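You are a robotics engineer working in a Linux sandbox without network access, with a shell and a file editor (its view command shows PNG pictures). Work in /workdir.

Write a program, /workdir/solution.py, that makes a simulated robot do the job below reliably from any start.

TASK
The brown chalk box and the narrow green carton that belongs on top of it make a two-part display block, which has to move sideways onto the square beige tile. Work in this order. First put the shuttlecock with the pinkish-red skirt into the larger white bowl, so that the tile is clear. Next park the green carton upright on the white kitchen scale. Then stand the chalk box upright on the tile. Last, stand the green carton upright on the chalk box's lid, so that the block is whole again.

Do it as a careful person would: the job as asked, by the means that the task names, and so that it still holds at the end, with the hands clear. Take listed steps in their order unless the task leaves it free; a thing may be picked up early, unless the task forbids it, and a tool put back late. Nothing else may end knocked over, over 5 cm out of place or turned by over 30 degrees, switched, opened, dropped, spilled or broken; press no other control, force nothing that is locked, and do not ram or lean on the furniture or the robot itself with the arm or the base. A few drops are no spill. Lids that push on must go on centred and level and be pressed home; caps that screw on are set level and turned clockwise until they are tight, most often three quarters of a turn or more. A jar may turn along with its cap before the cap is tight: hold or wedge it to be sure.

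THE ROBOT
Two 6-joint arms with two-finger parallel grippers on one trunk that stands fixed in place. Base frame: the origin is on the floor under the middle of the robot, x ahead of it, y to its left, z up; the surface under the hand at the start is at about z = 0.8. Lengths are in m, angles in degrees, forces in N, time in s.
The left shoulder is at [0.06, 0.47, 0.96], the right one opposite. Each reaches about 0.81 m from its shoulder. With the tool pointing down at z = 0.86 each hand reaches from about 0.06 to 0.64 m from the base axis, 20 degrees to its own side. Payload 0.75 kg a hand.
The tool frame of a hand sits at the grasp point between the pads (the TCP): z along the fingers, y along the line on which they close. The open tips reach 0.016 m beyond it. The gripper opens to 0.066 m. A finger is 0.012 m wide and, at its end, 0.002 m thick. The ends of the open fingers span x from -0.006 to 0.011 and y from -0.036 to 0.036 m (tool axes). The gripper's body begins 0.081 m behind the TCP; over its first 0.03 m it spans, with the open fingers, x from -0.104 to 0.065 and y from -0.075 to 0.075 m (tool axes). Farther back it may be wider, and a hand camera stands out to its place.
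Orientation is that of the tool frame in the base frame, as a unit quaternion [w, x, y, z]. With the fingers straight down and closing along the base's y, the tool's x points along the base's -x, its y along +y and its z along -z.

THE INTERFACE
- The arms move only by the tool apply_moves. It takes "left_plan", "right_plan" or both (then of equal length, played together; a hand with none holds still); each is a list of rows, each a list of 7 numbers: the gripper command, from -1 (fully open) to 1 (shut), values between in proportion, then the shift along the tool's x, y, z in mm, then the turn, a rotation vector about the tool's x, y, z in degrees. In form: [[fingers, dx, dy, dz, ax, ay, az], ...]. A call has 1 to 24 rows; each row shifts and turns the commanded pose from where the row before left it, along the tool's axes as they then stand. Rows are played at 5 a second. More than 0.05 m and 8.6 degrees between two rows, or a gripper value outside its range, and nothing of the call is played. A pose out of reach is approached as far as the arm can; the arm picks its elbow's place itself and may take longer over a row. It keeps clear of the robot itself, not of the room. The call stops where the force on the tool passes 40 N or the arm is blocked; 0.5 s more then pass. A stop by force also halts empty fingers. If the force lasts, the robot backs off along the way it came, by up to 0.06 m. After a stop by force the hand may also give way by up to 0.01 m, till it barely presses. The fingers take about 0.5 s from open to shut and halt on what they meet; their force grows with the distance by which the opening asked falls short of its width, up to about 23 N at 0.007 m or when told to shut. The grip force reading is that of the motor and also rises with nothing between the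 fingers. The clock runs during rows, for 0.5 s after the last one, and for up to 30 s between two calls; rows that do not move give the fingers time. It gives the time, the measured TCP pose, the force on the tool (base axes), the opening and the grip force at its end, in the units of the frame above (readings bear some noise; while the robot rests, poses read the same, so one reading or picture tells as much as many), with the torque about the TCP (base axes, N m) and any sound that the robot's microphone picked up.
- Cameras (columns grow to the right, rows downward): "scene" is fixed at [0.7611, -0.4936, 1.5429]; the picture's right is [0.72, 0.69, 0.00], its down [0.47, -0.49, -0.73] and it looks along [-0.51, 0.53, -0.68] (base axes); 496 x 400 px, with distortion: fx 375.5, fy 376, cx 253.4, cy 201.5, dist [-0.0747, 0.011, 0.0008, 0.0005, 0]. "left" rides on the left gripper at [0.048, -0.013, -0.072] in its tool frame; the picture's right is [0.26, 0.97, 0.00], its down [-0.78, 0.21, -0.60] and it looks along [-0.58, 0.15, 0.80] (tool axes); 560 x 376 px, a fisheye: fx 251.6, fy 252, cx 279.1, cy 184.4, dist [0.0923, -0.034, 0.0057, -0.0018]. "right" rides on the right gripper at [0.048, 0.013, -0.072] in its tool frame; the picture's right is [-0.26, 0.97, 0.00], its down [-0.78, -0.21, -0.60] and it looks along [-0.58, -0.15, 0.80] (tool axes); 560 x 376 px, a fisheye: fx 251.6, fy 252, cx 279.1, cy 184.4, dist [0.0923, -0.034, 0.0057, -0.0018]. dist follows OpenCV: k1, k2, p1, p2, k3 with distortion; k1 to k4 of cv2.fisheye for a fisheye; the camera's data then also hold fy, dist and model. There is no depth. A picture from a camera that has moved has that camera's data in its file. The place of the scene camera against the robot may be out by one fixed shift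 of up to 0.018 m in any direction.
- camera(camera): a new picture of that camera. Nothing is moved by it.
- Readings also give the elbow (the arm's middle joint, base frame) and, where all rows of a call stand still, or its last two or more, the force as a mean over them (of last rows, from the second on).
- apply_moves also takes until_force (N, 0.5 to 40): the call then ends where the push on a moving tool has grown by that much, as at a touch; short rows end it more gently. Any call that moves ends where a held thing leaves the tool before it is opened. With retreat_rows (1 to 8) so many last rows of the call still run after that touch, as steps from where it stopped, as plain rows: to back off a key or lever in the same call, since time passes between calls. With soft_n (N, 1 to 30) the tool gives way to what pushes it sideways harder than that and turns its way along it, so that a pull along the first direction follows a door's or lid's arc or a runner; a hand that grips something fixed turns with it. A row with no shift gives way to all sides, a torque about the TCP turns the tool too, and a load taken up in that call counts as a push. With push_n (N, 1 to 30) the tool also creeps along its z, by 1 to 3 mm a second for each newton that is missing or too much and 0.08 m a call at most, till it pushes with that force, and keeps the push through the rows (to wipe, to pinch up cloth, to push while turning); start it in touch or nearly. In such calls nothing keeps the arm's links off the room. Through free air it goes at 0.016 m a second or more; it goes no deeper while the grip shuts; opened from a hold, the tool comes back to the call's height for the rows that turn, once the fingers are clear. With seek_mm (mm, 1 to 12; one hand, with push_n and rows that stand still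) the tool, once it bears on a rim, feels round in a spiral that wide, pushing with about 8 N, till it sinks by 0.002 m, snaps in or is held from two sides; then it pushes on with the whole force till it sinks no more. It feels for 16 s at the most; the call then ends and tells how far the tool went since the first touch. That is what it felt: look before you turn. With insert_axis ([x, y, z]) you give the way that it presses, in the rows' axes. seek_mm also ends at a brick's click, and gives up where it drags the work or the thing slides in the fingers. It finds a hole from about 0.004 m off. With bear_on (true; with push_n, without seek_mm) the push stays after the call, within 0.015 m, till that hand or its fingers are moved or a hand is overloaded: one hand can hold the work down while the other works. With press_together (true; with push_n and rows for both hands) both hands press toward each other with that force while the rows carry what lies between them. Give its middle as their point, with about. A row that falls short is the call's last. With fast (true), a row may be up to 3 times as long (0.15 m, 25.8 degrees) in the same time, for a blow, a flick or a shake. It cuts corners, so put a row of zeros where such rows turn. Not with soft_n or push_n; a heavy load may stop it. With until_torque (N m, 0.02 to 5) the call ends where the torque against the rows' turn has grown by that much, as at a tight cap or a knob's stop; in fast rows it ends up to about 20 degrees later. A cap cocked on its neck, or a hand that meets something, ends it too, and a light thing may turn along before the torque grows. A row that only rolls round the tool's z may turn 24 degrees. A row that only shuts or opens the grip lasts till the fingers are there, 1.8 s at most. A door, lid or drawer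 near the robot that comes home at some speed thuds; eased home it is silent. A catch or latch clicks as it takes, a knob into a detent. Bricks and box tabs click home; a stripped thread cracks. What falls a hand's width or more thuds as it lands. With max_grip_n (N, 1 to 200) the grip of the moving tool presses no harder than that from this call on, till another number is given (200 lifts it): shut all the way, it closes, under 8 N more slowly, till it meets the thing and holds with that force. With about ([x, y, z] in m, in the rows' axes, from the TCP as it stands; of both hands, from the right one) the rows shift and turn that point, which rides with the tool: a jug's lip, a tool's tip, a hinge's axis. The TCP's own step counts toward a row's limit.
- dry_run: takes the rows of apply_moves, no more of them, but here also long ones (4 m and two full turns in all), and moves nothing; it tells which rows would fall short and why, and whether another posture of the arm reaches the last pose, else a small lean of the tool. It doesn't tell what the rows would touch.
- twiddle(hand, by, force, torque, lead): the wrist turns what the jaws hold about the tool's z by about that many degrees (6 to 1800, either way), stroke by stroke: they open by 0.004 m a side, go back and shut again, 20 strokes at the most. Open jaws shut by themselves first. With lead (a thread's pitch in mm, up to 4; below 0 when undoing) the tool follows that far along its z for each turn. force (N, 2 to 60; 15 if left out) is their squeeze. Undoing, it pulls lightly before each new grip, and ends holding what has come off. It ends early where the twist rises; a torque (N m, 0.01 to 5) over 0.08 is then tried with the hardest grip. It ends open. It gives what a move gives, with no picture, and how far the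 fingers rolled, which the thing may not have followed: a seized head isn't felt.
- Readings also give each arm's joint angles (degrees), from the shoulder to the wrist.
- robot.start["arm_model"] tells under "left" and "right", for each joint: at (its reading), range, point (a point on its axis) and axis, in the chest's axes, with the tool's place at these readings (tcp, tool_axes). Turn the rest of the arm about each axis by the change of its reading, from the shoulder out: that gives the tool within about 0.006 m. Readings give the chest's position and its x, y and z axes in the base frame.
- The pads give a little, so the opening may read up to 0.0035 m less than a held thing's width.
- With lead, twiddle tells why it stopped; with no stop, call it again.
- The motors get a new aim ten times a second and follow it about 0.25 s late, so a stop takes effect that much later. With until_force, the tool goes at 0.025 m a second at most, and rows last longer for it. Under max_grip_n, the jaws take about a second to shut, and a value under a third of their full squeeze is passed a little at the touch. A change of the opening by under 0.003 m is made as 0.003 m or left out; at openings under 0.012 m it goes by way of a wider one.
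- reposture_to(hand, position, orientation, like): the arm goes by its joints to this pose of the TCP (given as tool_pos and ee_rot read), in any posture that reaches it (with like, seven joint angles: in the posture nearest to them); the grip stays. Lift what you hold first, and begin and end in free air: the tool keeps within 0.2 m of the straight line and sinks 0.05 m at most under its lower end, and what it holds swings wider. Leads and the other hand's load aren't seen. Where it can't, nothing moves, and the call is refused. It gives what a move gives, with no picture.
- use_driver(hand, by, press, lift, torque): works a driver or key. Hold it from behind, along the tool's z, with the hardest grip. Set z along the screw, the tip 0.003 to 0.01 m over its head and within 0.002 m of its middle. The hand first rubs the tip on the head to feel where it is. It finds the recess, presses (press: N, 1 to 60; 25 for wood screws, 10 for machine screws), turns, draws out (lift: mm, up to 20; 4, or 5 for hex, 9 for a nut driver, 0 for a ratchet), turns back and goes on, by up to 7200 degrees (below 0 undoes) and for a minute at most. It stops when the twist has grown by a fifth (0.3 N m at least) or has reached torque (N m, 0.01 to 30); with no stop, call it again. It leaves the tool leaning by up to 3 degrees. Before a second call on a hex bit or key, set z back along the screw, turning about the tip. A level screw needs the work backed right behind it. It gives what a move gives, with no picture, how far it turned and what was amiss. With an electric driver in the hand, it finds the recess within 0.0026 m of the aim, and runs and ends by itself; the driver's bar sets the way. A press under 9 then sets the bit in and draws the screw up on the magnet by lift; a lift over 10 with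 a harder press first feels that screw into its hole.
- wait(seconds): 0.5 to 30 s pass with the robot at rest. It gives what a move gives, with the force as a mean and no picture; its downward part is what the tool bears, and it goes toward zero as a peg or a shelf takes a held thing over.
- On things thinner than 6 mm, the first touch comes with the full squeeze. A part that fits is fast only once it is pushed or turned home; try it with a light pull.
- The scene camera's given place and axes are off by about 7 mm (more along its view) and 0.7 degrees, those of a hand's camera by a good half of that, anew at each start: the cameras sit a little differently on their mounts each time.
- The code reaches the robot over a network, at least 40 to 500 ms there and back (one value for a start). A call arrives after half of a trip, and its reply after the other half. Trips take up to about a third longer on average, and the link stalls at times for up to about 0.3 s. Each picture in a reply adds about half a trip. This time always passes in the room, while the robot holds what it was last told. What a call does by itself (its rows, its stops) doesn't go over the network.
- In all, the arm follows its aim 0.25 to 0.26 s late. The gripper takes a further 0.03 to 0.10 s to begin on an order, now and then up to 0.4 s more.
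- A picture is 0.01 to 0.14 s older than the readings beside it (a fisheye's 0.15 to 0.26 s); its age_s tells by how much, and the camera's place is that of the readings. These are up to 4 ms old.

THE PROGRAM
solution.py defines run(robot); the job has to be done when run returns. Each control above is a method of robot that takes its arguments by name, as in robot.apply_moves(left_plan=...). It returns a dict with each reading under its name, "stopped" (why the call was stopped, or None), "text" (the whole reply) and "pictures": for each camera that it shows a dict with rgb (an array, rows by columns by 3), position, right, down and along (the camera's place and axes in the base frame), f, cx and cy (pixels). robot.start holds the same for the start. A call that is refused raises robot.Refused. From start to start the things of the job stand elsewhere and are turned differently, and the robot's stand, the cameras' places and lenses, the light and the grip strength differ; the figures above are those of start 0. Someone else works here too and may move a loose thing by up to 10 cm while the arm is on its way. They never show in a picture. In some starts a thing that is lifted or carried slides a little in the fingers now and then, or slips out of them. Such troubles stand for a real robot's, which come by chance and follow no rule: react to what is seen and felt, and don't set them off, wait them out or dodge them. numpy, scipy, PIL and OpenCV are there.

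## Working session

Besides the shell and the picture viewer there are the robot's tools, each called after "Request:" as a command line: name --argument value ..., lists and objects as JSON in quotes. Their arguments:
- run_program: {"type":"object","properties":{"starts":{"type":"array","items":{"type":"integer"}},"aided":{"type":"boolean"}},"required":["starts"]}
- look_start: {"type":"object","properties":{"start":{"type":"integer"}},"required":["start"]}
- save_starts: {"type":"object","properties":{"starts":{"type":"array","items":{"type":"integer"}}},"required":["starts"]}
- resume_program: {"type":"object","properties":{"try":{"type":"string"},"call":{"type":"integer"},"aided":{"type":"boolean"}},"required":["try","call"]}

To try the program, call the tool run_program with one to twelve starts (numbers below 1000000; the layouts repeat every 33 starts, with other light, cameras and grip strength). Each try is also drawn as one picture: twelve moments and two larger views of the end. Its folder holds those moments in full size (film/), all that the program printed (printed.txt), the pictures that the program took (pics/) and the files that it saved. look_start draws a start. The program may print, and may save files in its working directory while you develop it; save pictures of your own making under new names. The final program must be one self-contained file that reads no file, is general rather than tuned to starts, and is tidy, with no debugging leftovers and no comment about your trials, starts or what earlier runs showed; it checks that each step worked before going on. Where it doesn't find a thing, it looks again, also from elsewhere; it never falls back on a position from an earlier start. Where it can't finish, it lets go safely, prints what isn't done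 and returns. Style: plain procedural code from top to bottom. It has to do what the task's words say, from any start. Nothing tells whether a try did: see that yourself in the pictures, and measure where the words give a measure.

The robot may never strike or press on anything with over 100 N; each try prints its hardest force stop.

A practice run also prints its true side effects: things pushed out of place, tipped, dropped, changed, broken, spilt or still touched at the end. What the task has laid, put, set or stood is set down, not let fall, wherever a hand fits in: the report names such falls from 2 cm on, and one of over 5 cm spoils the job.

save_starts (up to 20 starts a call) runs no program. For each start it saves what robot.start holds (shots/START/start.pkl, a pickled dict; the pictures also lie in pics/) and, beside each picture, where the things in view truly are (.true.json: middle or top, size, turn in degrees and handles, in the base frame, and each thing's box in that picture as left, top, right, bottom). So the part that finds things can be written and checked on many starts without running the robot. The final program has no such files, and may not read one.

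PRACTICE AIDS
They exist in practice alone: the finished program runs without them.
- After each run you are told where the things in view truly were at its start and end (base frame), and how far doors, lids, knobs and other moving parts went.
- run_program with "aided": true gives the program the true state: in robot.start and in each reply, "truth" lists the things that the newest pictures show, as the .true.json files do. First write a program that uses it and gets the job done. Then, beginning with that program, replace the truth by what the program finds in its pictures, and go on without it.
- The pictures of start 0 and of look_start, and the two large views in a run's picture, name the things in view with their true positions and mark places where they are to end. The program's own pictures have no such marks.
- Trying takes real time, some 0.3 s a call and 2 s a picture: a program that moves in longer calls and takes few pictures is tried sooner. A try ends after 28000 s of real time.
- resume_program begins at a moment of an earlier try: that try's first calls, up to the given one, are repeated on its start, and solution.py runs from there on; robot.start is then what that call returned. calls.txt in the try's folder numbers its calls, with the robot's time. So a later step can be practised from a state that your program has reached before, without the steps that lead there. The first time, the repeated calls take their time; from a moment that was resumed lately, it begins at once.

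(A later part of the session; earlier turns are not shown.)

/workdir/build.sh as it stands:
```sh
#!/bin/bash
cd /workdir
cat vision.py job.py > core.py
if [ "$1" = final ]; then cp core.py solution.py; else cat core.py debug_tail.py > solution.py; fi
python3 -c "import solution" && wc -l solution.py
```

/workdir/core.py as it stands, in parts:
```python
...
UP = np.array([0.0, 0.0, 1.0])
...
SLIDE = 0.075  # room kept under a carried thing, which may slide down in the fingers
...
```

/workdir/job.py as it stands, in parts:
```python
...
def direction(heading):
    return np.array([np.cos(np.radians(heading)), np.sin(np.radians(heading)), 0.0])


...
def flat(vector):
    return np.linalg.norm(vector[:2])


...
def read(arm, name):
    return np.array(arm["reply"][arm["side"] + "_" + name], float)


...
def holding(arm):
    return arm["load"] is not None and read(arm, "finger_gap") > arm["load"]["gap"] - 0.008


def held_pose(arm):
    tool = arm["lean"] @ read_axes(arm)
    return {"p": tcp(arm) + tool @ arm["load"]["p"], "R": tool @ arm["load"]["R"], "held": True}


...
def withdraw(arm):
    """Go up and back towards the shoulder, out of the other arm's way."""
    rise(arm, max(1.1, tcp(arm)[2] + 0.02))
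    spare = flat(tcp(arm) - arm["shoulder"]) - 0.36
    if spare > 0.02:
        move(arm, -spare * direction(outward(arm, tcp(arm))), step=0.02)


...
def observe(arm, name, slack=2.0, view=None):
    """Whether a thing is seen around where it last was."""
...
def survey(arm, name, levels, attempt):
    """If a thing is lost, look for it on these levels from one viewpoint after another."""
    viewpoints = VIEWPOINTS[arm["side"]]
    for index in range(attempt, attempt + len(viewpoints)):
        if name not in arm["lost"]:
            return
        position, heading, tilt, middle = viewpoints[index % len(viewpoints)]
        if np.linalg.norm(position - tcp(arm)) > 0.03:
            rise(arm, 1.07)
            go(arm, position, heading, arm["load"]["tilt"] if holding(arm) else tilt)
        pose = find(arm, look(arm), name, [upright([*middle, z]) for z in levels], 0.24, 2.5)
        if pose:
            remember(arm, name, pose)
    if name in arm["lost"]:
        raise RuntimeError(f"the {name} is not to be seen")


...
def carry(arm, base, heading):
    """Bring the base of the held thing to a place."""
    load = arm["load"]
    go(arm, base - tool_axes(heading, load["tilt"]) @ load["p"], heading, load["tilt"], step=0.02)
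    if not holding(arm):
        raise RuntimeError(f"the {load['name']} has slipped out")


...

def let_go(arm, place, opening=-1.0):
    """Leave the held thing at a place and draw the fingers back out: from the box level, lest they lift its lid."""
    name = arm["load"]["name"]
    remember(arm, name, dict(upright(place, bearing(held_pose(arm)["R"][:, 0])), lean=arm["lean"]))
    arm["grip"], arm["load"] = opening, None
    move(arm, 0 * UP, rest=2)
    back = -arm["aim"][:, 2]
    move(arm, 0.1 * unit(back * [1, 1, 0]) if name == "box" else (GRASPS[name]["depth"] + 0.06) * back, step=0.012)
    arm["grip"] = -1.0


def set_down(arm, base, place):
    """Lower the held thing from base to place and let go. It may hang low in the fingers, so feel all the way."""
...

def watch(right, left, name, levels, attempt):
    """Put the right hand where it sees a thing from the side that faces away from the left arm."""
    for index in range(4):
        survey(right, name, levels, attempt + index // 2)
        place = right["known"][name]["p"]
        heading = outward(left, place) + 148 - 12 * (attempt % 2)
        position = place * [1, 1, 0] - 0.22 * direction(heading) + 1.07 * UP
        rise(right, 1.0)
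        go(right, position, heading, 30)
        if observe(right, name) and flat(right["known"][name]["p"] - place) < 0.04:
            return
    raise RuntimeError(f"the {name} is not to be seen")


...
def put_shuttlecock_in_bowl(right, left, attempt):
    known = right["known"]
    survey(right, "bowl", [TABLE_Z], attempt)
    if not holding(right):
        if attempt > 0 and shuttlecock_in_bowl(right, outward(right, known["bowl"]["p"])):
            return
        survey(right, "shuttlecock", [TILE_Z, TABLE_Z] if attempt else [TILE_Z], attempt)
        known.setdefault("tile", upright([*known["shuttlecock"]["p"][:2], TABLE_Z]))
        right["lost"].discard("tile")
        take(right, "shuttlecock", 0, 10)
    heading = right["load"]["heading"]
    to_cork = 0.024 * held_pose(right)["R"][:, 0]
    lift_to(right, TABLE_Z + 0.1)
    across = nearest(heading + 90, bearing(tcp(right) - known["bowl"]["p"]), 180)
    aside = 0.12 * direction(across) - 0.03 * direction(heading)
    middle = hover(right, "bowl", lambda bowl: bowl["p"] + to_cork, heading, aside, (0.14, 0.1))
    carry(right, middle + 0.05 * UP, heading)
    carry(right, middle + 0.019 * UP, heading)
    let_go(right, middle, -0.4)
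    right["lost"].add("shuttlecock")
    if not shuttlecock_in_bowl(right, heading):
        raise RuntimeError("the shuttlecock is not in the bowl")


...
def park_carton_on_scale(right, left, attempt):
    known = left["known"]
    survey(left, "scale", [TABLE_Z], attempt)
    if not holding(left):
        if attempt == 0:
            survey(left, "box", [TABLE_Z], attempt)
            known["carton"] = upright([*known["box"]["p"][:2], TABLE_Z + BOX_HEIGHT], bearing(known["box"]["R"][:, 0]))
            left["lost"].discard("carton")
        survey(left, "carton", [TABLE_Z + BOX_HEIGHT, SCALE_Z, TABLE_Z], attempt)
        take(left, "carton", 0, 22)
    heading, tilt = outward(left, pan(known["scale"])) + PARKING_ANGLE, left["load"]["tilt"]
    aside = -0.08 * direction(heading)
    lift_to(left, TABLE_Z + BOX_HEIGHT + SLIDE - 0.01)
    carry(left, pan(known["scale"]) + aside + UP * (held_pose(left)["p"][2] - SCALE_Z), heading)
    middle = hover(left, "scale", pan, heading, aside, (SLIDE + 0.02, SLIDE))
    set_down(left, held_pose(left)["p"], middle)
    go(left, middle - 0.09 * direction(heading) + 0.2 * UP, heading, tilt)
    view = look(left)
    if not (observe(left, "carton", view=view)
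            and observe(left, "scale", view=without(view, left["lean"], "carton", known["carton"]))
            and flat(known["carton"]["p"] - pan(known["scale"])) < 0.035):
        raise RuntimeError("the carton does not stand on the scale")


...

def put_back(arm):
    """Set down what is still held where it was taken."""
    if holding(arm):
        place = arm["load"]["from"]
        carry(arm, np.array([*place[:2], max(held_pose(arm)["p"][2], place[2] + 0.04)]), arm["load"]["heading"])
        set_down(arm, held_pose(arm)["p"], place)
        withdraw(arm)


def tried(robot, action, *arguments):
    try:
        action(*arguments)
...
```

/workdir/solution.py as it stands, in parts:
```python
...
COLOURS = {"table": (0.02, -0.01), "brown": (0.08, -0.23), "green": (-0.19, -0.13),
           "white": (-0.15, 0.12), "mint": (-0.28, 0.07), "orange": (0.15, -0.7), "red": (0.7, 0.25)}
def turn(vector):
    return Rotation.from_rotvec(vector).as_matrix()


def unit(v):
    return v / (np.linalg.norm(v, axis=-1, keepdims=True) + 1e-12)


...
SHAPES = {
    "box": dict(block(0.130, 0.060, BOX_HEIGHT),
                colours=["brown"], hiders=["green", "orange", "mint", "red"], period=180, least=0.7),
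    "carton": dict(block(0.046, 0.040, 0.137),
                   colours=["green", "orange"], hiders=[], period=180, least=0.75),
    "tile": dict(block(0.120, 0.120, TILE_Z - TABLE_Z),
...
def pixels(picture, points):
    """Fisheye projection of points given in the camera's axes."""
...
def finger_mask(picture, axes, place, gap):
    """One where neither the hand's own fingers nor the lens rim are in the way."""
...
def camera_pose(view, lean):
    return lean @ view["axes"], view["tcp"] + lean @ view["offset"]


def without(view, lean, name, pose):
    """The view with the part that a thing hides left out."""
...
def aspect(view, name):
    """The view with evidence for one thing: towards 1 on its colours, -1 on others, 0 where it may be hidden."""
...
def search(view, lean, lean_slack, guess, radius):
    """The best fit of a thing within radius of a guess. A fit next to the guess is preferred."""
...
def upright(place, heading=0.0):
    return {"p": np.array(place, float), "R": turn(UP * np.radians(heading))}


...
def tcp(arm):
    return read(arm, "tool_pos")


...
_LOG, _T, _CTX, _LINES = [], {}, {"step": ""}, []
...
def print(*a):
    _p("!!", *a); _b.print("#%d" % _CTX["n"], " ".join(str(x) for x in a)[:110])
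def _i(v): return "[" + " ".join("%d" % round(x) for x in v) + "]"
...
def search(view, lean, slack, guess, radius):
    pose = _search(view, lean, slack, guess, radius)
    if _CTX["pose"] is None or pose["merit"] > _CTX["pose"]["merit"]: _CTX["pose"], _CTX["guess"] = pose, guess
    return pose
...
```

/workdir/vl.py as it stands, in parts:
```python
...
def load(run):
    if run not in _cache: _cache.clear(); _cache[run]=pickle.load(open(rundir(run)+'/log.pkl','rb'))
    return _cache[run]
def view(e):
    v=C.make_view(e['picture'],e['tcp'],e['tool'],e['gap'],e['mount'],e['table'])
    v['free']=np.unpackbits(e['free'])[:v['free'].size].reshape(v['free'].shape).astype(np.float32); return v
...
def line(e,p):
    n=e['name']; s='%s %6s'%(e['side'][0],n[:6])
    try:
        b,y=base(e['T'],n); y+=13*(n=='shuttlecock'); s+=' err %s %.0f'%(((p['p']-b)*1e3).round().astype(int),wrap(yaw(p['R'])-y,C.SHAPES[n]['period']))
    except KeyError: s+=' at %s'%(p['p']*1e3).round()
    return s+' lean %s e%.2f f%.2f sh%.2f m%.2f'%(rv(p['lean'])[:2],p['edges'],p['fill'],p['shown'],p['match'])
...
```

View /workdir/v/a.png

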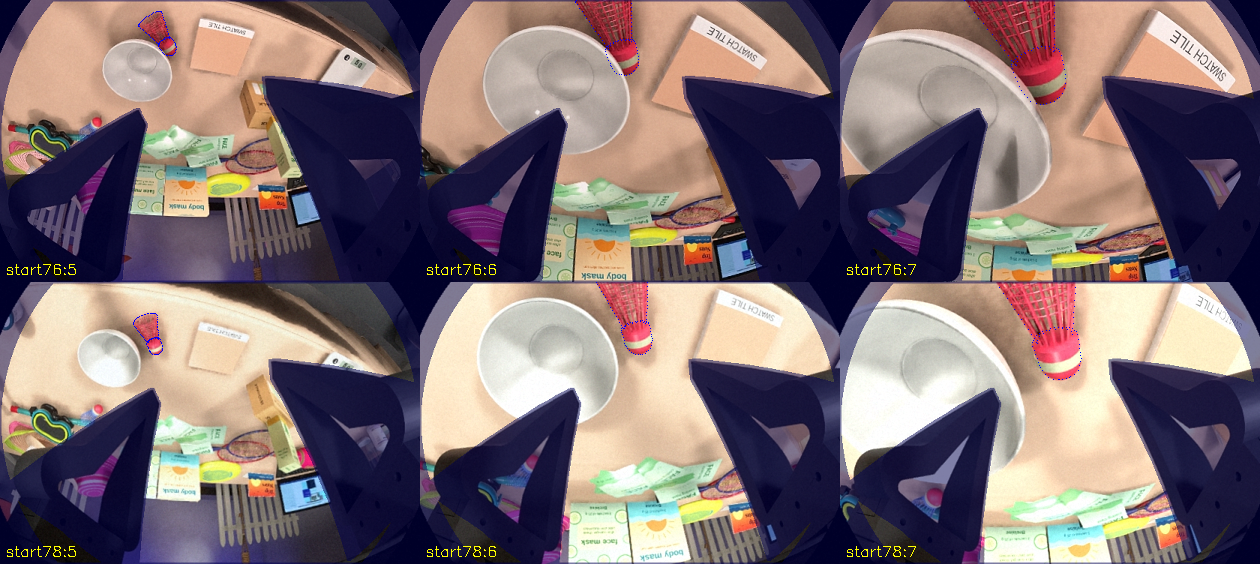

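```bash
cd /workdir && python3 - <<'EOF'
j = open('job.py').read()
def sub(s, old, new):
    assert s.count(old) == 1, (s.count(old), old)
    return s.replace(old, new)
def cut(s, name):
    a = s.index('def %s(' % name); b = s.index('\n\n\ndef ', a) + 3
    return s[:a] + s[b:], s[a:b]
j, survey = cut(j, 'survey')
j, put_back = cut(j, 'put_back')
put_back = '''def put_back(arm):
    """Set down what is still held where it was taken."""
    if holding(arm):
        place, heading = arm["load"]["from"], arm["load"]["heading"]
        carry(arm, place + UP * max(held_pose(arm)["p"][2] - place[2], SLIDE), heading)
        carry(arm, place + UP * SLIDE, heading)
        set_down(arm, held_pose(arm)["p"], place)
        withdraw(arm)


'''
survey = sub(survey, '''"""If a thing is lost, look for it on these levels from one viewpoint after another."""''',
  '''"""If a thing is lost, look for it on these levels from one viewpoint after another, with an empty hand."""''')
survey = sub(survey, '''        position, heading, tilt, middle =''', '''        put_back(arm)
        position, heading, tilt, middle =''')
survey = sub(survey, '''arm["load"]["tilt"] if holding(arm) else tilt''', 'tilt')
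j = sub(j, 'def watch(', put_back + survey + 'def watch(')
j, hover = cut(j, 'hover')
hover = '''def hover(arm, name, spot, heading, asides, height):
    """Bring the held thing over spot(pose) of another thing. That is looked at from beside it, then from above."""
    known, over, doubted = arm["known"], False, False
    for _ in range(8):
        carry(arm, spot(known[name]) + (UP * height if over else asides[0]), heading)
        seen = observe(arm, name)
        if not seen and not over:
            asides = asides[1:]
            if not asides:
                raise RuntimeError(f"the {name} is not where it was")
            continue
        if over and (seen or doubted) and flat(spot(known[name]) - held_pose(arm)["p"]) < 0.018:
            return spot(known[name])
        over, doubted = seen or doubted, doubted or not seen
    raise RuntimeError(f"the hand does not settle over the {name}")


'''
j = sub(j, 'def let_go(', hover + 'def let_go(')
j = sub(j, '''    aside = 0.12 * direction(across) - 0.03 * direction(heading)
    middle = hover(right, "bowl", lambda bowl: bowl["p"] + to_cork, heading, aside, (0.14, 0.1))
''', '''    asides = [side * direction(across) - 0.03 * direction(heading) + 0.14 * UP for side in (0.12, -0.12)]
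    middle = hover(right, "bowl", lambda bowl: bowl["p"] + to_cork, heading, asides, 0.1)
''')
j = sub(j, '''hover(left, "scale", pan, heading, aside, (SLIDE + 0.02, SLIDE))''', '''hover(left, "scale", pan, heading, [aside + (SLIDE + 0.02) * UP], SLIDE)''')
open('job.py','w').write(j)
EOF
./build.sh; grep -n "^def " job.py | tr '\n' ' ' | sed 's/def //g; s/([^)]*)://g'; echo; grep -h "FIND.* r .*bowl" runs/015*/log.txt | awk '{print $2}' | sort -n | uniq -c | tr '\n' ' '; grep -h "FIND [45] " runs/015*/log.txt | cut -c1-120 | head -24
```

```text
965 solution.py
3:tool_axes 8:direction 12:bearing 16:nearest 21:flat 25:upright 29:picture_axes 33:read 37:tcp 41:read_axes 45:outward 49:holding 53:held_pose 58:make_arm 75:move 93:stretch 97:least_tilt 105:within_reach 112:go 125:rise 132:withdraw 140:look 148:find 155:remember 160:observe 169:home_in 202:enter 214:take(arm, name, side_angle, floor_tilt, goals=()): 236:carry 244:lift_to 248:hover 265:let_go 276:set_down 295:put_back 305:survey 323:watch 337:stand_on 378:shuttlecock_in_bowl 391:put_shuttlecock_in_bowl 415:pan 420:park_carton_on_scale 444:stand_box_on_tile 459:stand_carton_on_box 471:back_off 480:tried 489:run 
     12 0       7 4      12 5      12 6       7 7       2 8       1 9 FIND 4 r r0.12 lean [3.1 1.6] shuttlecock [283 -55 810] 18/0 e0.72 f0.97 sh0.86 m1.04 err [2 0 -2] -1 
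FIND 5 r r0.12 lean [ 0.4 -0.5] bowl [286 -244 798] -3/0 e0.94 f0.56 sh0.54 m1.26 err [-4 -5 -2] -0 
FIND 4 r r0.12 lean [3.9 2.6] shuttlecock [284 -55 809] 20/0 e0.75 f0.97 sh0.75 m1.07 err [2 0 -3] 1 
FIND 5 r r0.12 lean [2.9 0.5] bowl [286 -317 793] 99/0 e1.00 f0.57 sh0.57 m1.32 err [-1 2 -7] -0 
FIND 4 r r0.12 lean [3.8 2.3] shuttlecock [281 -51 810] 20/0 e0.72 f0.98 sh0.90 m1.04 err [-1 3 -2] 1 
FIND 5 r r0.12 lean [ 0.2 -1.3] bowl [332 -211 798] -6/0 e0.94 f0.74 sh0.53 m1.26 err [0 5 -2] -0 
FIND 4 r r0.12 lean [1.2 2.1] bowl [336 -292 794] 7/0 e0.98 f0.58 sh0.72 m1.30 err [1 -9 -6] -0 
FIND 5 r r0.12 lean [0.9 1.3] bowl [334 -287 798] 5/0 e1.00 f0.79 sh0.18 m1.32 err [-1 -4 -2] 0 
FIND 4 r r0.12 lean [-3.5 -0.9] bowl [308 -368 799] 26/0 e1.00 f0.53 sh0.53 m1.31 err [-18 1 -1] 0 
FIND 5 r r0.12 lean [-3.9 -0.1] bowl [326 -367 801] 16/0 e1.00 f0.95 sh0.20 m1.32 err [0 2 1] -0 
FIND 4 r r0.12 lean [-0.4 -0.5] bowl [375 -176 797] -3/0 e0.98 f0.93 sh0.55 m1.30 err [-4 -4 -3] -0 
FIND 5 r r0.12 lean [-0.7 -1. ] bowl [379 -172 800] -22/0 e1.00 f0.97 sh0.19 m1.32 err [0 0 0] 0 
FIND 4 r r0.12 lean [3.2 1. ] bowl [366 -226 795] 84/0 e0.98 f0.79 sh0.71 m1.30 err [3 -7 -5] -0 
FIND 5 r r0.12 lean [ 4.1 -0.4] bowl [366 -221 798] 97/0 e1.00 f0.94 sh0.21 m1.32 err [3 -2 -2] -0 
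FIND 4 r r0.12 lean [2.3 4.4] shuttlecock [332 -49 809] 26/0 e0.73 f0.98 sh0.81 m1.05 err [0 6 -3] 7 
FIND 5 r r0.12 lean [1.7 2.4] bowl [355 -264 798] 9/0 e0.98 f0.71 sh0.62 m1.30 err [14 11 -2] -0 
FIND 4 r r0.12 lean [4.4 5.2] bowl [460 -189 800] 12/0 e0.84 f0.27 sh0.17 m1.05 err [-4 11 0] -0 
FIND 5 r r0.12 lean [4.3 4.6] bowl [462 -196 800] 3/0 e0.79 f0.92 sh0.10 m0.84 err [-2 4 0] -0 REJECTED
FIND 4 r r0.12 lean [ 1.6 -0.1] bowl [444 -194 797] 0/0 e0.98 f0.83 sh0.57 m1.30 err [2 3 -3] 0 
FIND 5 r r0.12 lean [ 1.4 -0.8] bowl [444 -196 799] 89/0 e0.91 f0.97 sh0.17 m1.23 err [2 1 -1] -0 
FIND 4 r r0.12 lean [ 3.7 -0.4] shuttlecock [334 -60 809] 19/0 e0.74 f0.96 sh0.75 m1.06 err [2 -5 -3] 0 
FIND 5 r r0.12 lean [ 1.  -3.3] bowl [413 -231 798] -35/0 e0.97 f0.86 sh0.72 m1.29 err [3 -4 -2] 0 
FIND 4 r r0.12 lean [-0.1  0.8] bowl [360 -266 797] -10/0 e0.98 f0.88 sh0.60 m1.30 err [-6 -1 -3] -0 
FIND 5 r r0.12 lean [-1.2 -0.6] bowl [368 -265 799] 14/0 e1.00 f0.80 sh0.18 m1.32 err [2 0 -1] -0 
```

```bash
cd /workdir && cat > inject3.py <<'EOF'

# fault injection: the support is not where it is remembered when the held thing comes to it
_hover, _observe, _SEEN = hover, observe, {}
def hover(arm, name, spot, heading, asides, height):
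    global observe
    if name not in _SEEN:
        rng = np.random.default_rng(int(abs(tcp(arm)).sum() * 1e5))
        _SEEN[name] = 1
        blind = _CTX.setdefault("blind", rng.random() < 0.5)
        old = arm["known"][name]
        d = -0.1 * unit(asides[0] * [1, 1, 0]) @ turn(UP * rng.uniform(-0.7, 0.7)) if name == "bowl" else 0.1 * direction(rng.uniform(0, 360))
        arm["known"][name] = dict(old, p=old["p"] + d)
        print("INJECT", name, _i(d * 1e3), "blind" if blind else "")
        if blind:
            def observe(arm, name, *a, **k):
                arm["lost"].add(name); return False
    try: return _hover(arm, name, spot, heading, asides, height)
    finally: observe = _observe
EOF
./build.sh && cat inject3.py >> solution.py && python3 -c "import solution"
cat > occ.py <<'EOF'
# paint a bowl next to the tile in logged observer pictures
import glob, pickle, numpy as np, cv2, core as C
from vl import view, line
rng=np.random.default_rng(0); ims=[]
for d in sorted(glob.glob('runs/015*')):
    L=pickle.load(open(d+'/log.pkl','rb'))
    es=[e for e in L if e['name']=='tile' and e['side']=='right']
    for e in (es[0],es[-1]):
        v=view(e); p=e['pose']; axes,eye=C.camera_pose(v,p['lean'])
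        b=p['p']+[rng.uniform(-0.05,0.08),-0.14,0]
        at=C.pixels(e['picture'],(C.SHAPES['bowl']['edges'][:,0]+b-eye)@axes)
        rgb=e['picture']['rgb'].copy(); m=np.zeros(rgb.shape[:2],np.uint8); cv2.fillPoly(m,[cv2.convexHull(np.int32(at))],1)
        g=np.median(rgb[m>0],0)[1]; t=e['table']+C.COLOURS['white']
        col=np.clip(np.exp(np.log(g*0.95+15)+np.array([t[0],0,t[1]]))-15,0,255)
        rgb[(m>0)&(C.finger_mask(e['picture'],*e['mount'],e['gap'])>0)]=col
        e2=dict(e,picture=dict(e['picture'],rgb=rgb)); v2=view(e2)
        q=C.search(C.aspect(v2,'tile'),e['lean'],e['slack'],e['guess'],e['radius'])
        r=C.search(C.aspect(C.without(v2,e['lean'],'bowl',C.upright(b+[*rng.normal(0,0.005,2),0])),'tile'),e['lean'],e['slack'],e['guess'],e['radius'])
        print(d[-2:],'m%.2f'%p['match'],'| bowl',line(e,q)[9:].split('lean')[0],'m%.2f'%q['match'],'| masked',line(e,r)[9:].split('lean')[0],'m%.2f'%r['match']); ims.append(cv2.resize(rgb,None,fx=.5,fy=.5)[...,::-1])
cv2.imwrite('v/a.png',np.vstack([np.hstack(ims[i:i+4]) for i in (0,4)]))
EOF
python3 occ.py
```

```text
965 solution.py
50 m1.22 | bowl err [-32  62   2] -0  m0.87 | masked err [-23  -9   0] -0  m1.04
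50 m1.31 | bowl err [ -3 -77  -2] -6  m0.51 | masked err [ 3  2 -4] -0  m1.26
51 m1.17 | bowl err [-8 25  4] 0  m0.80 | masked err [-7 25  4] 0  m1.04
51 m1.30 | bowl err [-1  4 -5] 1  m1.10 | masked err [-1  4 -4] 1  m1.31
52 m1.17 | bowl err [-49   7  -2] 2  m0.98 | masked err [-2  7 -1] 2  m1.17
52 m1.29 | bowl err [-46 -68  -2] 2  m0.58 | masked err [-2  8 -2] 1  m1.22
66 m1.17 | bowl err [-1  8  0] -0  m0.73 | masked err [-1  8  0] -0  m1.12
66 m1.28 | bowl err [  11 -113   -5] 19  m0.48 | masked err [ 1  1 -4] -0  m0.97
67 m1.17 | bowl err [25 -1  1] -6  m0.92 | masked err [25 -3  1] -6  m1.18
67 m1.29 | bowl err [26 14  4] -6  m0.89 | masked err [25  5  3] -6  m1.29
68 m1.19 | bowl err [6 2 0] -1  m0.88 | masked err [-33   4  -1] -1  m0.98
68 m1.31 | bowl err [ 4 12 -2] -2  m0.74 | masked err [ 4  4 -2] -2  m1.28
69 m1.03 | bowl err [0 8 1] 1  m0.72 | masked err [-130  -10    1] 0  m0.82
69 m1.24 | bowl err [  45 -117   -3] 19  m0.53 | masked err [131   3  -5] 22  m0.46
70 m1.20 | bowl err [-55   5  -1] 6  m0.88 | masked err [-55   6  -2] 6  m1.02
70 m1.30 | bowl err [-17  11  -8] 6  m1.00 | masked err [-17  10  -9] 6  m1.29
71 m1.22 | bowl err [-3  9 -3] 0  m0.83 | masked err [-11  80  -1] 1  m0.65
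71 m1.27 | bowl err [  1 -59 -13] 8  m0.49 | masked err [120 -40 -11] 3  m0.51
72 m1.21 | bowl err [-4  6  0] 0  m0.77 | masked err [-42  13   0] 1  m0.97
72 m1.31 | bowl err [-3 12 -3] 1  m0.94 | masked err [-3  4 -4] 1  m1.30
73 m1.21 | bowl err [-14  48  -3] 3  m0.82 | masked err [-40 -26   0] 2  m1.10
73 m1.30 | bowl err [-9 12  2] 2  m0.87 | masked err [-9  6  0] 2  m1.31
74 m1.19 | bowl err [12  7  0] -3  m0.71 | masked err [-25 -13   0] -2  m1.02
74 m1.30 | bowl err [  2 -77  -3] -10  m0.48 | masked err [11  5 -4] -2  m1.23
```

Request:
run_program --starts '[81,82,83,84,85]' --aided true

```text
start 81: the program ran to its end; ended at 317 s after 239 calls; force stops 0; side effects: none; picture: runs/017_start81/film.png
truly, at the start (base frame, m): pink shuttlecock middle [0.311, -0.112, 0.831], turned -84.0 degrees; mixing bowl middle [0.331, -0.343, 0.834], turned -171.0 degrees; gel carton middle [0.374, 0.059, 0.986], turned 152.0 degrees; kitchen scale pan top [0.368, 0.3, 0.818], turned -90.0 degrees; chalk box middle [0.374, 0.059, 0.858], turned 152.0 degrees; swatch tile middle [0.35, -0.08, 0.806], turned -90.0 degrees; chalk box lid middle [0.374, 0.059, 0.918], turned to -0.0 degrees (shut 0.0, open 170.0); gel carton lid middle [0.374, 0.059, 1.055], turned to -0.0 degrees (shut 0.0, open 170.0); kitchen scale tare button middle [0.264, 0.245, 0.819], slid to -0.0 (shut 0.0, open 0.002); kitchen scale middle [0.35, 0.3, 0.809], turned -90.0 degrees
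truly, at the end (base frame, m): pink shuttlecock middle [0.333, -0.344, 0.838], turned -119.0 degrees; mixing bowl middle [0.331, -0.343, 0.834], turned -171.0 degrees; gel carton middle [0.353, -0.074, 0.998], turned 116.0 degrees; kitchen scale pan top [0.368, 0.3, 0.818], turned -90.0 degrees; chalk box middle [0.347, -0.075, 0.87], turned 117.0 degrees; swatch tile middle [0.346, -0.068, 0.806], turned -91.0 degrees; chalk box lid middle [0.348, -0.074, 0.93], turned to -0.0 degrees (shut 0.0, open 170.0); gel carton lid middle [0.353, -0.074, 1.067], turned to -0.0 degrees (shut 0.0, open 170.0); kitchen scale tare button middle [0.264, 0.245, 0.819], slid to -0.0 (shut 0.0, open 0.002); kitchen scale middle [0.35, 0.3, 0.809], turned -90.0 degrees; blue shuttlecock middle [0.655, -0.418, 0.821], turned 25.0 degrees
truly, parts that move: chalk box lid turns from 0 (shut) to 170 (open) degrees: -0 at the start, -0 to -0 on the way, -0 at the end; gel carton lid turns from 0 (shut) to 170 (open) degrees: -0 at the start, -0 to 0.2 on the way, -0 at the end; kitchen scale tare button slides from 0 (shut) to 2 (open) mm: -0 at the start, -0 to -0 on the way, -0 at the end
#16 INJECT bowl [76 -65 0] blind
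#18 put shuttlecock in bowl: the bowl is not where it was
#93 INJECT scale [-93 38 0] blind
#94 park carton on scale: the scale is not where it was
#239 Done.

start 82: the program ran to its end; ended at 347 s after 257 calls; force stops 0; side effects: none; picture: runs/017_start82/film.png
truly, at the start (base frame, m): pink shuttlecock middle [0.261, -0.062, 0.831], turned -84.0 degrees; mixing bowl middle [0.336, -0.266, 0.834], turned 66.0 degrees; gel carton middle [0.316, 0.103, 0.986], turned -8.0 degrees; kitchen scale pan top [0.318, 0.35, 0.818], turned -90.0 degrees; chalk box middle [0.316, 0.103, 0.858], turned -8.0 degrees; swatch tile middle [0.3, -0.03, 0.806], turned -90.0 degrees; chalk box lid middle [0.316, 0.103, 0.918], turned to -0.0 degrees (shut 0.0, open 170.0); gel carton lid middle [0.316, 0.102, 1.055], turned to -0.0 degrees (shut 0.0, open 170.0); kitchen scale tare button middle [0.214, 0.295, 0.819], slid to -0.0 (shut 0.0, open 0.002); kitchen scale middle [0.3, 0.35, 0.809], turned -90.0 degrees
truly, at the end (base frame, m): pink shuttlecock middle [0.339, -0.268, 0.838], turned -118.0 degrees; mixing bowl middle [0.336, -0.266, 0.834], turned 66.0 degrees; gel carton middle [0.303, -0.019, 0.998], turned 25.0 degrees; kitchen scale pan top [0.318, 0.35, 0.818], turned -90.0 degrees; chalk box middle [0.3, -0.02, 0.87], turned -65.0 degrees; swatch tile middle [0.298, -0.019, 0.806], turned -91.0 degrees; chalk box lid middle [0.3, -0.02, 0.93], turned to -0.0 degrees (shut 0.0, open 170.0); gel carton lid middle [0.303, -0.019, 1.067], turned to -0.0 degrees (shut 0.0, open 170.0); kitchen scale tare button middle [0.214, 0.295, 0.819], slid to -0.0 (shut 0.0, open 0.002); kitchen scale middle [0.3, 0.35, 0.809], turned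 -90.0 degrees; lid middle [0.255, -0.57, 0.848], turned -90.0 degrees; aloe gel jar middle [0.255, -0.57, 0.825], turned -90.0 degrees; blue shuttlecock middle [0.605, -0.368, 0.821], turned 25.0 degrees
truly, parts that move: chalk box lid turns from 0 (shut) to 170 (open) degrees: -0 at the start, -0 to -0 on the way, -0 at the end; gel carton lid turns from 0 (shut) to 170 (open) degrees: -0 at the start, -0 to -0 on the way, -0 at the end; kitchen scale tare button slides from 0 (shut) to 2 (open) mm: -0 at the start, -0 to -0 on the way, -0 at the end; water mist bottle trigger turns from 0 (shut) to 20 (open) degrees: -0 at the start, -0 to -0 on the way, -0 at the end; gel carton tuck flap turns from 0 (shut) to 80 (open) degrees: 0.1 at the start, 0.1 to 1.1 on the way, 1.1 at the end
#16 INJECT bowl [19 -98 0] blind
#18 put shuttlecock in bowl: the bowl is not where it was
#91 INJECT scale [24 -97 0] blind
#92 park carton on scale: the scale is not where it was
#192 stand box on tile: the tile is not where it was
#257 Done.

start 83: the program ran to its end; ended at 389 s after 254 calls; force stops 0; side effects: none; picture: runs/017_start83/film.png
truly, at the start (base frame, m): pink shuttlecock middle [0.261, -0.062, 0.831], turned -84.0 degrees; mixing bowl middle [0.29, -0.239, 0.834], turned 20.0 degrees; gel carton middle [0.323, 0.094, 0.986], turned -180.0 degrees; kitchen scale pan top [0.318, 0.35, 0.818], turned -90.0 degrees; chalk box middle [0.323, 0.094, 0.858], turned -180.0 degrees; swatch tile middle [0.3, -0.03, 0.806], turned -90.0 degrees; chalk box lid middle [0.323, 0.095, 0.918], turned to -0.0 degrees (shut 0.0, open 170.0); gel carton lid middle [0.323, 0.095, 1.055], turned to -0.0 degrees (shut 0.0, open 170.0); kitchen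 scale tare button middle [0.214, 0.295, 0.819], slid to -0.0 (shut 0.0, open 0.002); kitchen scale middle [0.3, 0.35, 0.809], turned -90.0 degrees
truly, at the end (base frame, m): pink shuttlecock middle [0.291, -0.235, 0.838], turned -105.0 degrees; mixing bowl middle [0.29, -0.239, 0.834], turned 20.0 degrees; gel carton middle [0.298, -0.03, 0.998], turned -152.0 degrees; kitchen scale pan top [0.318, 0.35, 0.818], turned -90.0 degrees; chalk box middle [0.297, -0.028, 0.87], turned 118.0 degrees; swatch tile middle [0.298, -0.02, 0.806], turned -91.0 degrees; chalk box lid middle [0.297, -0.028, 0.93], turned to -0.0 degrees (shut 0.0, open 170.0); gel carton lid middle [0.297, -0.03, 1.067], turned to -0.0 degrees (shut 0.0, open 170.0); kitchen scale tare button middle [0.214, 0.295, 0.819], slid to -0.0 (shut 0.0, open 0.002); kitchen scale middle [0.3, 0.35, 0.809], turned -90.0 degrees; blue shuttlecock middle [0.605, -0.368, 0.821], turned 25.0 degrees
truly, parts that move: chalk box lid turns from 0 (shut) to 170 (open) degrees: -0 at the start, -0 to -0 on the way, -0 at the end; gel carton lid turns from 0 (shut) to 170 (open) degrees: -0 at the start, -0 to -0 on the way, -0 at the end; kitchen scale tare button slides from 0 (shut) to 2 (open) mm: -0 at the start, -0 to -0 on the way, -0 at the end; water mist bottle trigger turns from 0 (shut) to 20 (open) degrees: -0 at the start, -0 to -0 on the way, -0 at the end
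#18 INJECT bowl [-6 -100 0] 
#22 put shuttlecock in bowl: the bowl is not where it was
#49 JUMP pink shuttlecock [0.26, -0.058, 0.832] -90.0 -> [0.254, -0.043, 0.831] -78.0 tilt 88
#95 INJECT scale [22 -98 0] 
#97 park carton on scale: the scale is not where it was
#254 Done.

start 84: the program ran to its end; ended at 278 s after 210 calls; force stops 0; side effects: none; picture: runs/017_start84/film.png
truly, at the start (base frame, m): pink shuttlecock middle [0.261, -0.062, 0.831], turned -84.0 degrees; mixing bowl middle [0.287, -0.319, 0.834], turned -153.0 degrees; gel carton middle [0.36, 0.143, 0.986], turned -137.0 degrees; kitchen scale pan top [0.318, 0.35, 0.818], turned -90.0 degrees; chalk box middle [0.36, 0.143, 0.858], turned -137.0 degrees; swatch tile middle [0.3, -0.03, 0.806], turned -90.0 degrees; chalk box lid middle [0.36, 0.143, 0.918], turned to -0.0 degrees (shut 0.0, open 170.0); gel carton lid middle [0.36, 0.143, 1.055], turned to -0.0 degrees (shut 0.0, open 170.0); kitchen scale tare button middle [0.214, 0.295, 0.819], slid to -0.0 (shut 0.0, open 0.002); kitchen scale middle [0.3, 0.35, 0.809], turned -90.0 degrees
truly, at the end (base frame, m): pink shuttlecock middle [0.293, -0.315, 0.838], turned -70.0 degrees; mixing bowl middle [0.287, -0.319, 0.834], turned -153.0 degrees; gel carton middle [0.304, -0.029, 0.998], turned -155.0 degrees; kitchen scale pan top [0.318, 0.35, 0.818], turned -90.0 degrees; chalk box middle [0.301, -0.029, 0.87], turned -66.0 degrees; swatch tile middle [0.297, -0.02, 0.806], turned -91.0 degrees; chalk box lid middle [0.301, -0.029, 0.93], turned to -0.0 degrees (shut 0.0, open 170.0); gel carton lid middle [0.303, -0.028, 1.067], turned to -0.0 degrees (shut 0.0, open 170.0); kitchen scale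 tare button middle [0.214, 0.295, 0.819], slid to -0.0 (shut 0.0, open 0.002); kitchen scale middle [0.3, 0.35, 0.809], turned -90.0 degrees; lid middle [0.255, -0.57, 0.848], turned -90.0 degrees; aloe gel jar middle [0.255, -0.57, 0.825], turned -90.0 degrees; blue shuttlecock middle [0.605, -0.368, 0.821], turned 25.0 degrees
truly, parts that move: chalk box lid turns from 0 (shut) to 170 (open) degrees: -0 at the start, -0 to -0 on the way, -0 at the end; gel carton lid turns from 0 (shut) to 170 (open) degrees: -0 at the start, -0 to -0 on the way, -0 at the end; kitchen scale tare button slides from 0 (shut) to 2 (open) mm: -0 at the start, -0 to -0 on the way, -0 at the end; water mist bottle trigger turns from 0 (shut) to 20 (open) degrees: -0 at the start, -0 to -0 on the way, -0 at the end; gel carton tuck flap turns from 0 (shut) to 80 (open) degrees: 0.1 at the start, 0.1 to 1.1 on the way, 1.1 at the end
#18 INJECT bowl [94 -35 0] 
#22 put shuttlecock in bowl: the bowl is not where it was
#49 JUMP pink shuttlecock [0.26, -0.057, 0.831] -78.0 -> [0.256, -0.042, 0.831] -76.0 tilt 87
#50 JUMP pink shuttlecock [0.256, -0.042, 0.831] -76.0 -> [0.246, -0.028, 0.83] -75.0 tilt 89
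#99 INJECT scale [-49 -87 0] 
#210 Done.

start 85: the program ran to its end; ended at 347 s after 251 calls; force stops 0; side effects: none; picture: runs/017_start85/film.png
truly, at the start (base frame, m): pink shuttlecock middle [0.261, -0.062, 0.831], turned -84.0 degrees; mixing bowl middle [0.332, -0.216, 0.834], turned -75.0 degrees; gel carton middle [0.386, 0.136, 0.986], turned -35.0 degrees; kitchen scale pan top [0.318, 0.35, 0.818], turned -90.0 degrees; chalk box middle [0.386, 0.136, 0.858], turned -35.0 degrees; swatch tile middle [0.3, -0.03, 0.806], turned -90.0 degrees; chalk box lid middle [0.386, 0.136, 0.918], turned to -0.0 degrees (shut 0.0, open 170.0); gel carton lid middle [0.386, 0.136, 1.055], turned to -0.0 degrees (shut 0.0, open 170.0); kitchen scale tare button middle [0.214, 0.295, 0.819], slid to -0.0 (shut 0.0, open 0.002); kitchen scale middle [0.3, 0.35, 0.809], turned -90.0 degrees
truly, at the end (base frame, m): pink shuttlecock middle [0.336, -0.214, 0.838], turned -108.0 degrees; mixing bowl middle [0.332, -0.216, 0.834], turned -75.0 degrees; gel carton middle [0.305, -0.019, 0.998], turned -63.0 degrees; kitchen scale pan top [0.318, 0.35, 0.818], turned -90.0 degrees; chalk box middle [0.3, -0.025, 0.87], turned -65.0 degrees; swatch tile middle [0.297, -0.02, 0.806], turned -91.0 degrees; chalk box lid middle [0.299, -0.026, 0.93], turned to -0.0 degrees (shut 0.0, open 170.0); gel carton lid middle [0.304, -0.019, 1.067], turned to -0.0 degrees (shut 0.0, open 170.0); kitchen scale tare button middle [0.214, 0.295, 0.819], slid to -0.0 (shut 0.0, open 0.002); lid middle [0.255, -0.57, 0.848], turned -90.0 degrees; kitchen scale middle [0.3, 0.35, 0.809], turned -90.0 degrees; aloe gel jar middle [0.255, -0.57,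 0.825], turned -90.0 degrees; blue shuttlecock middle [0.605, -0.368, 0.821], turned 25.0 degrees
truly, parts that move: chalk box lid turns from 0 (shut) to 170 (open) degrees: -0 at the start, -0 to -0 on the way, -0 at the end; gel carton lid turns from 0 (shut) to 170 (open) degrees: -0 at the start, -0 to -0 on the way, -0 at the end; kitchen scale tare button slides from 0 (shut) to 2 (open) mm: -0 at the start, -0 to -0 on the way, -0 at the end
#18 INJECT bowl [18 -98 0] blind
#20 put shuttlecock in bowl: the bowl is not where it was
#47 JUMP pink shuttlecock [0.26, -0.058, 0.831] -91.0 -> [0.254, -0.041, 0.831] -76.0 tilt 88
#93 INJECT scale [32 95 0] blind
#94 park carton on scale: the scale is not where it was
#251 Done.
```

```bash
cd /workdir && grep -h "FIND.*bowl" runs/017_start8[34]/log.txt | cut -c1-130 | sed -n '1,3p;9,11p'; grep -h "FIND.*tile" runs/017_start82/log.txt | cut -c1-130;  grep -h "FIND.*scale" runs/017_start83/log.txt | cut -c1-130; sed -n '44,54p' runs/017_start84/log.txt | cut -c1-160
```

```text
FIND 0 r r0.24 lean [ 0.6 -0.3] bowl [283 -240 797] 1/0 e1.00 f0.95 sh1.00 m1.22 err [-7 -1 -3] -0 
FIND 5 r r0.12 lean [3.  1.7] bowl [279 -347 796] 3/0 e0.07 f-0.69 sh0.76 m-0.11 err [-11 -108 -4] -0 REJECTED
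FIND 6 r r0.12 lean [4.4 1. ] bowl [295 -214 797] 58/0 e0.16 f0.44 sh0.71 m0.32 err [5 25 -3] 0 REJECTED
FIND 0 r r0.24 lean [1.9 0.4] bowl [282 -315 796] -3/0 e1.00 f0.94 sh1.00 m1.22 err [-5 4 -4] 0 
FIND 5 r r0.12 lean [5.3 1.4] bowl [281 -308 796] -23/0 e1.00 f0.43 sh0.08 m0.32 err [-6 11 -4] 0 REJECTED
FIND 6 r r0.12 lean [2.2 5.1] bowl [275 -305 798] -22/0 e0.96 f0.95 sh0.11 m0.44 err [-12 14 -2] -0 REJECTED
FIND 25 r r0.12 lean [-4.6  6.1] tile [264 -57 800] 89/0 e0.67 f0.79 sh1.00 m0.99 err [-34 -38 0] 0 
FIND 32 r r0.12 lean [-4.5  6.1] tile [291 -53 794] 89/0 e0.71 f0.87 sh1.00 m0.93 err [-7 -34 -6] -0 REJECTED
FIND 33 r r0.24 lean [-2.3  4.9] tile [297 -6 793] 1/0 e0.86 f0.90 sh0.99 m1.08 err [-1 13 -7] 2 
FIND 34 r r0.12 lean [0.4 5.4] tile [295 -8 793] -0/0 e0.97 f0.74 sh1.00 m1.29 err [-3 11 -7] 1 
FIND 36 r r0.12 lean [0.4 5.4] tile [295 -8 793] -0/0 e0.97 f0.80 sh1.00 m1.29 err [-3 11 -7] 1 
FIND 38 r r0.12 lean [0.4 5.4] tile [294 -8 794] -0/0 e0.99 f0.84 sh0.49 m1.31 err [-4 11 -6] 1 
FIND 14 l r0.24 lean [-1.  -1.5] scale [315 339 797] -2/0 e0.98 f0.79 sh0.99 m1.20 err [15 -11 -3] -2 
FIND 19 l r0.12 lean [0.3 0.2] scale [330 375 797] 88/0 e0.97 f0.68 sh0.11 m0.39 err [30 25 -3] 88 REJECTED
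FIND 20 l r0.24 lean [-1.  -0.2] scale [385 20 798] -10/0 e0.29 f-0.59 sh1.00 m0.14 err [85 -330 -2] -10 REJECTED
FIND 21 l r0.24 lean [ 0.  -0.4] scale [302 348 798] -3/0 e1.00 f0.75 sh0.63 m1.22 err [2 -2 -2] -3 
FIND 25 l r0.12 lean [-1.3  1. ] scale [297 341 799] -2/0 e0.93 f0.66 sh0.32 m1.25 err [-3 -9 -1] -2 
FIND 26 l r0.12 lean [0.  0.1] scale [303 349 798] -2/0 e1.00 f0.67 sh0.23 m1.32 err [3 -1 -2] -2 
FIND 28 l r0.12 lean [-1.7  2. ] scale [293 338 801] -2/0 e0.92 f0.68 sh0.65 m1.24 err [-7 -12 1] -2 
 mv r #42 [0 0 -4] -> [285 -53 847] F [1 3 6] g31.7 J [91 -14 56 52] N13  {shuttl [260 -58 848] -79/86}
 mv r #43 [0 0 -4] -> [285 -53 843] F [2 4 6] g31.7 J [91 -14 56 53] N13  {shuttl [260 -58 844] -79/86}
 mv r #44 [0 0 -4] -> [285 -53 839] F [2 4 6] g31.7 J [91 -14 55 53] N13  {shuttl [260 -58 840] -79/86}
 mv r #45 [0 0 -4] -> [285 -52 834] F [1 4 6] g31.7 J [92 -14 54 53] N13  {shuttl [260 -58 836] -79/86}
 mv r #46 [0 0 -4] -> [285 -53 831] F [1 5 6] g31.7 J [92 -14 54 53] N13  {shuttl [260 -58 832] -79/86}
 mv r #47 [0 0 -4] -> [286 -52 830] F [1 2 12] g31.7 J [92 -14 54 53] N12 
 mv r #48 [0 0 4] -> [286 -52 830] F [2 1 9] g31.7 J [92 -14 54 53] N12 
!! JUMP pink shuttlecock [0.26, -0.057, 0.831] -78.0 -> [0.256, -0.042, 0.831] -76.0 tilt 87
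 mv r #49 [0 0 0] -> [288 -53 831] F [4 6 3] g65.5 J [92 -14 54 53] N0  {shuttl [256 -42 831] -76/87} {tile [298 -19 806] -91/0}
!! JUMP pink shuttlecock [0.256, -0.042, 0.831] -76.0 -> [0.246, -0.028, 0.83] -75.0 tilt 89
 mv r #50 [-15 2 70] -> [269 -58 879] F [-1 -2 -9] g65.8 J [90 -13 64 52] N0  {shuttl [246 -28 830] -75/89}
```

```bash
cd /workdir && python3 vl.py 3 0.75 017_start83:5,6 017_start84:5,6 017_start82:25,32
```

```text
017_start83 5 r   bowl err [ -11 -108   -4] -0 lean [3.  1.7] e0.07 f-0.69 sh0.76 m-0.11
017_start83 6 r   bowl err [ 5 25 -3] 0 lean [4.4 1. ] e0.16 f0.44 sh0.71 m0.32
017_start84 5 r   bowl err [-6 11 -4] 0 lean [5.3 1.4] e1.00 f0.43 sh0.08 m0.32
017_start84 6 r   bowl err [-12  14  -2] -0 lean [2.2 5.1] e0.96 f0.95 sh0.11 m0.44
017_start82 25 r   tile err [-34 -38   0] 0 lean [-4.6  6.1] e0.67 f0.79 sh1.00 m0.99
017_start82 32 r   tile err [ -7 -34  -6] -0 lean [-4.5  6.1] e0.71 f0.87 sh1.00 m0.93
```

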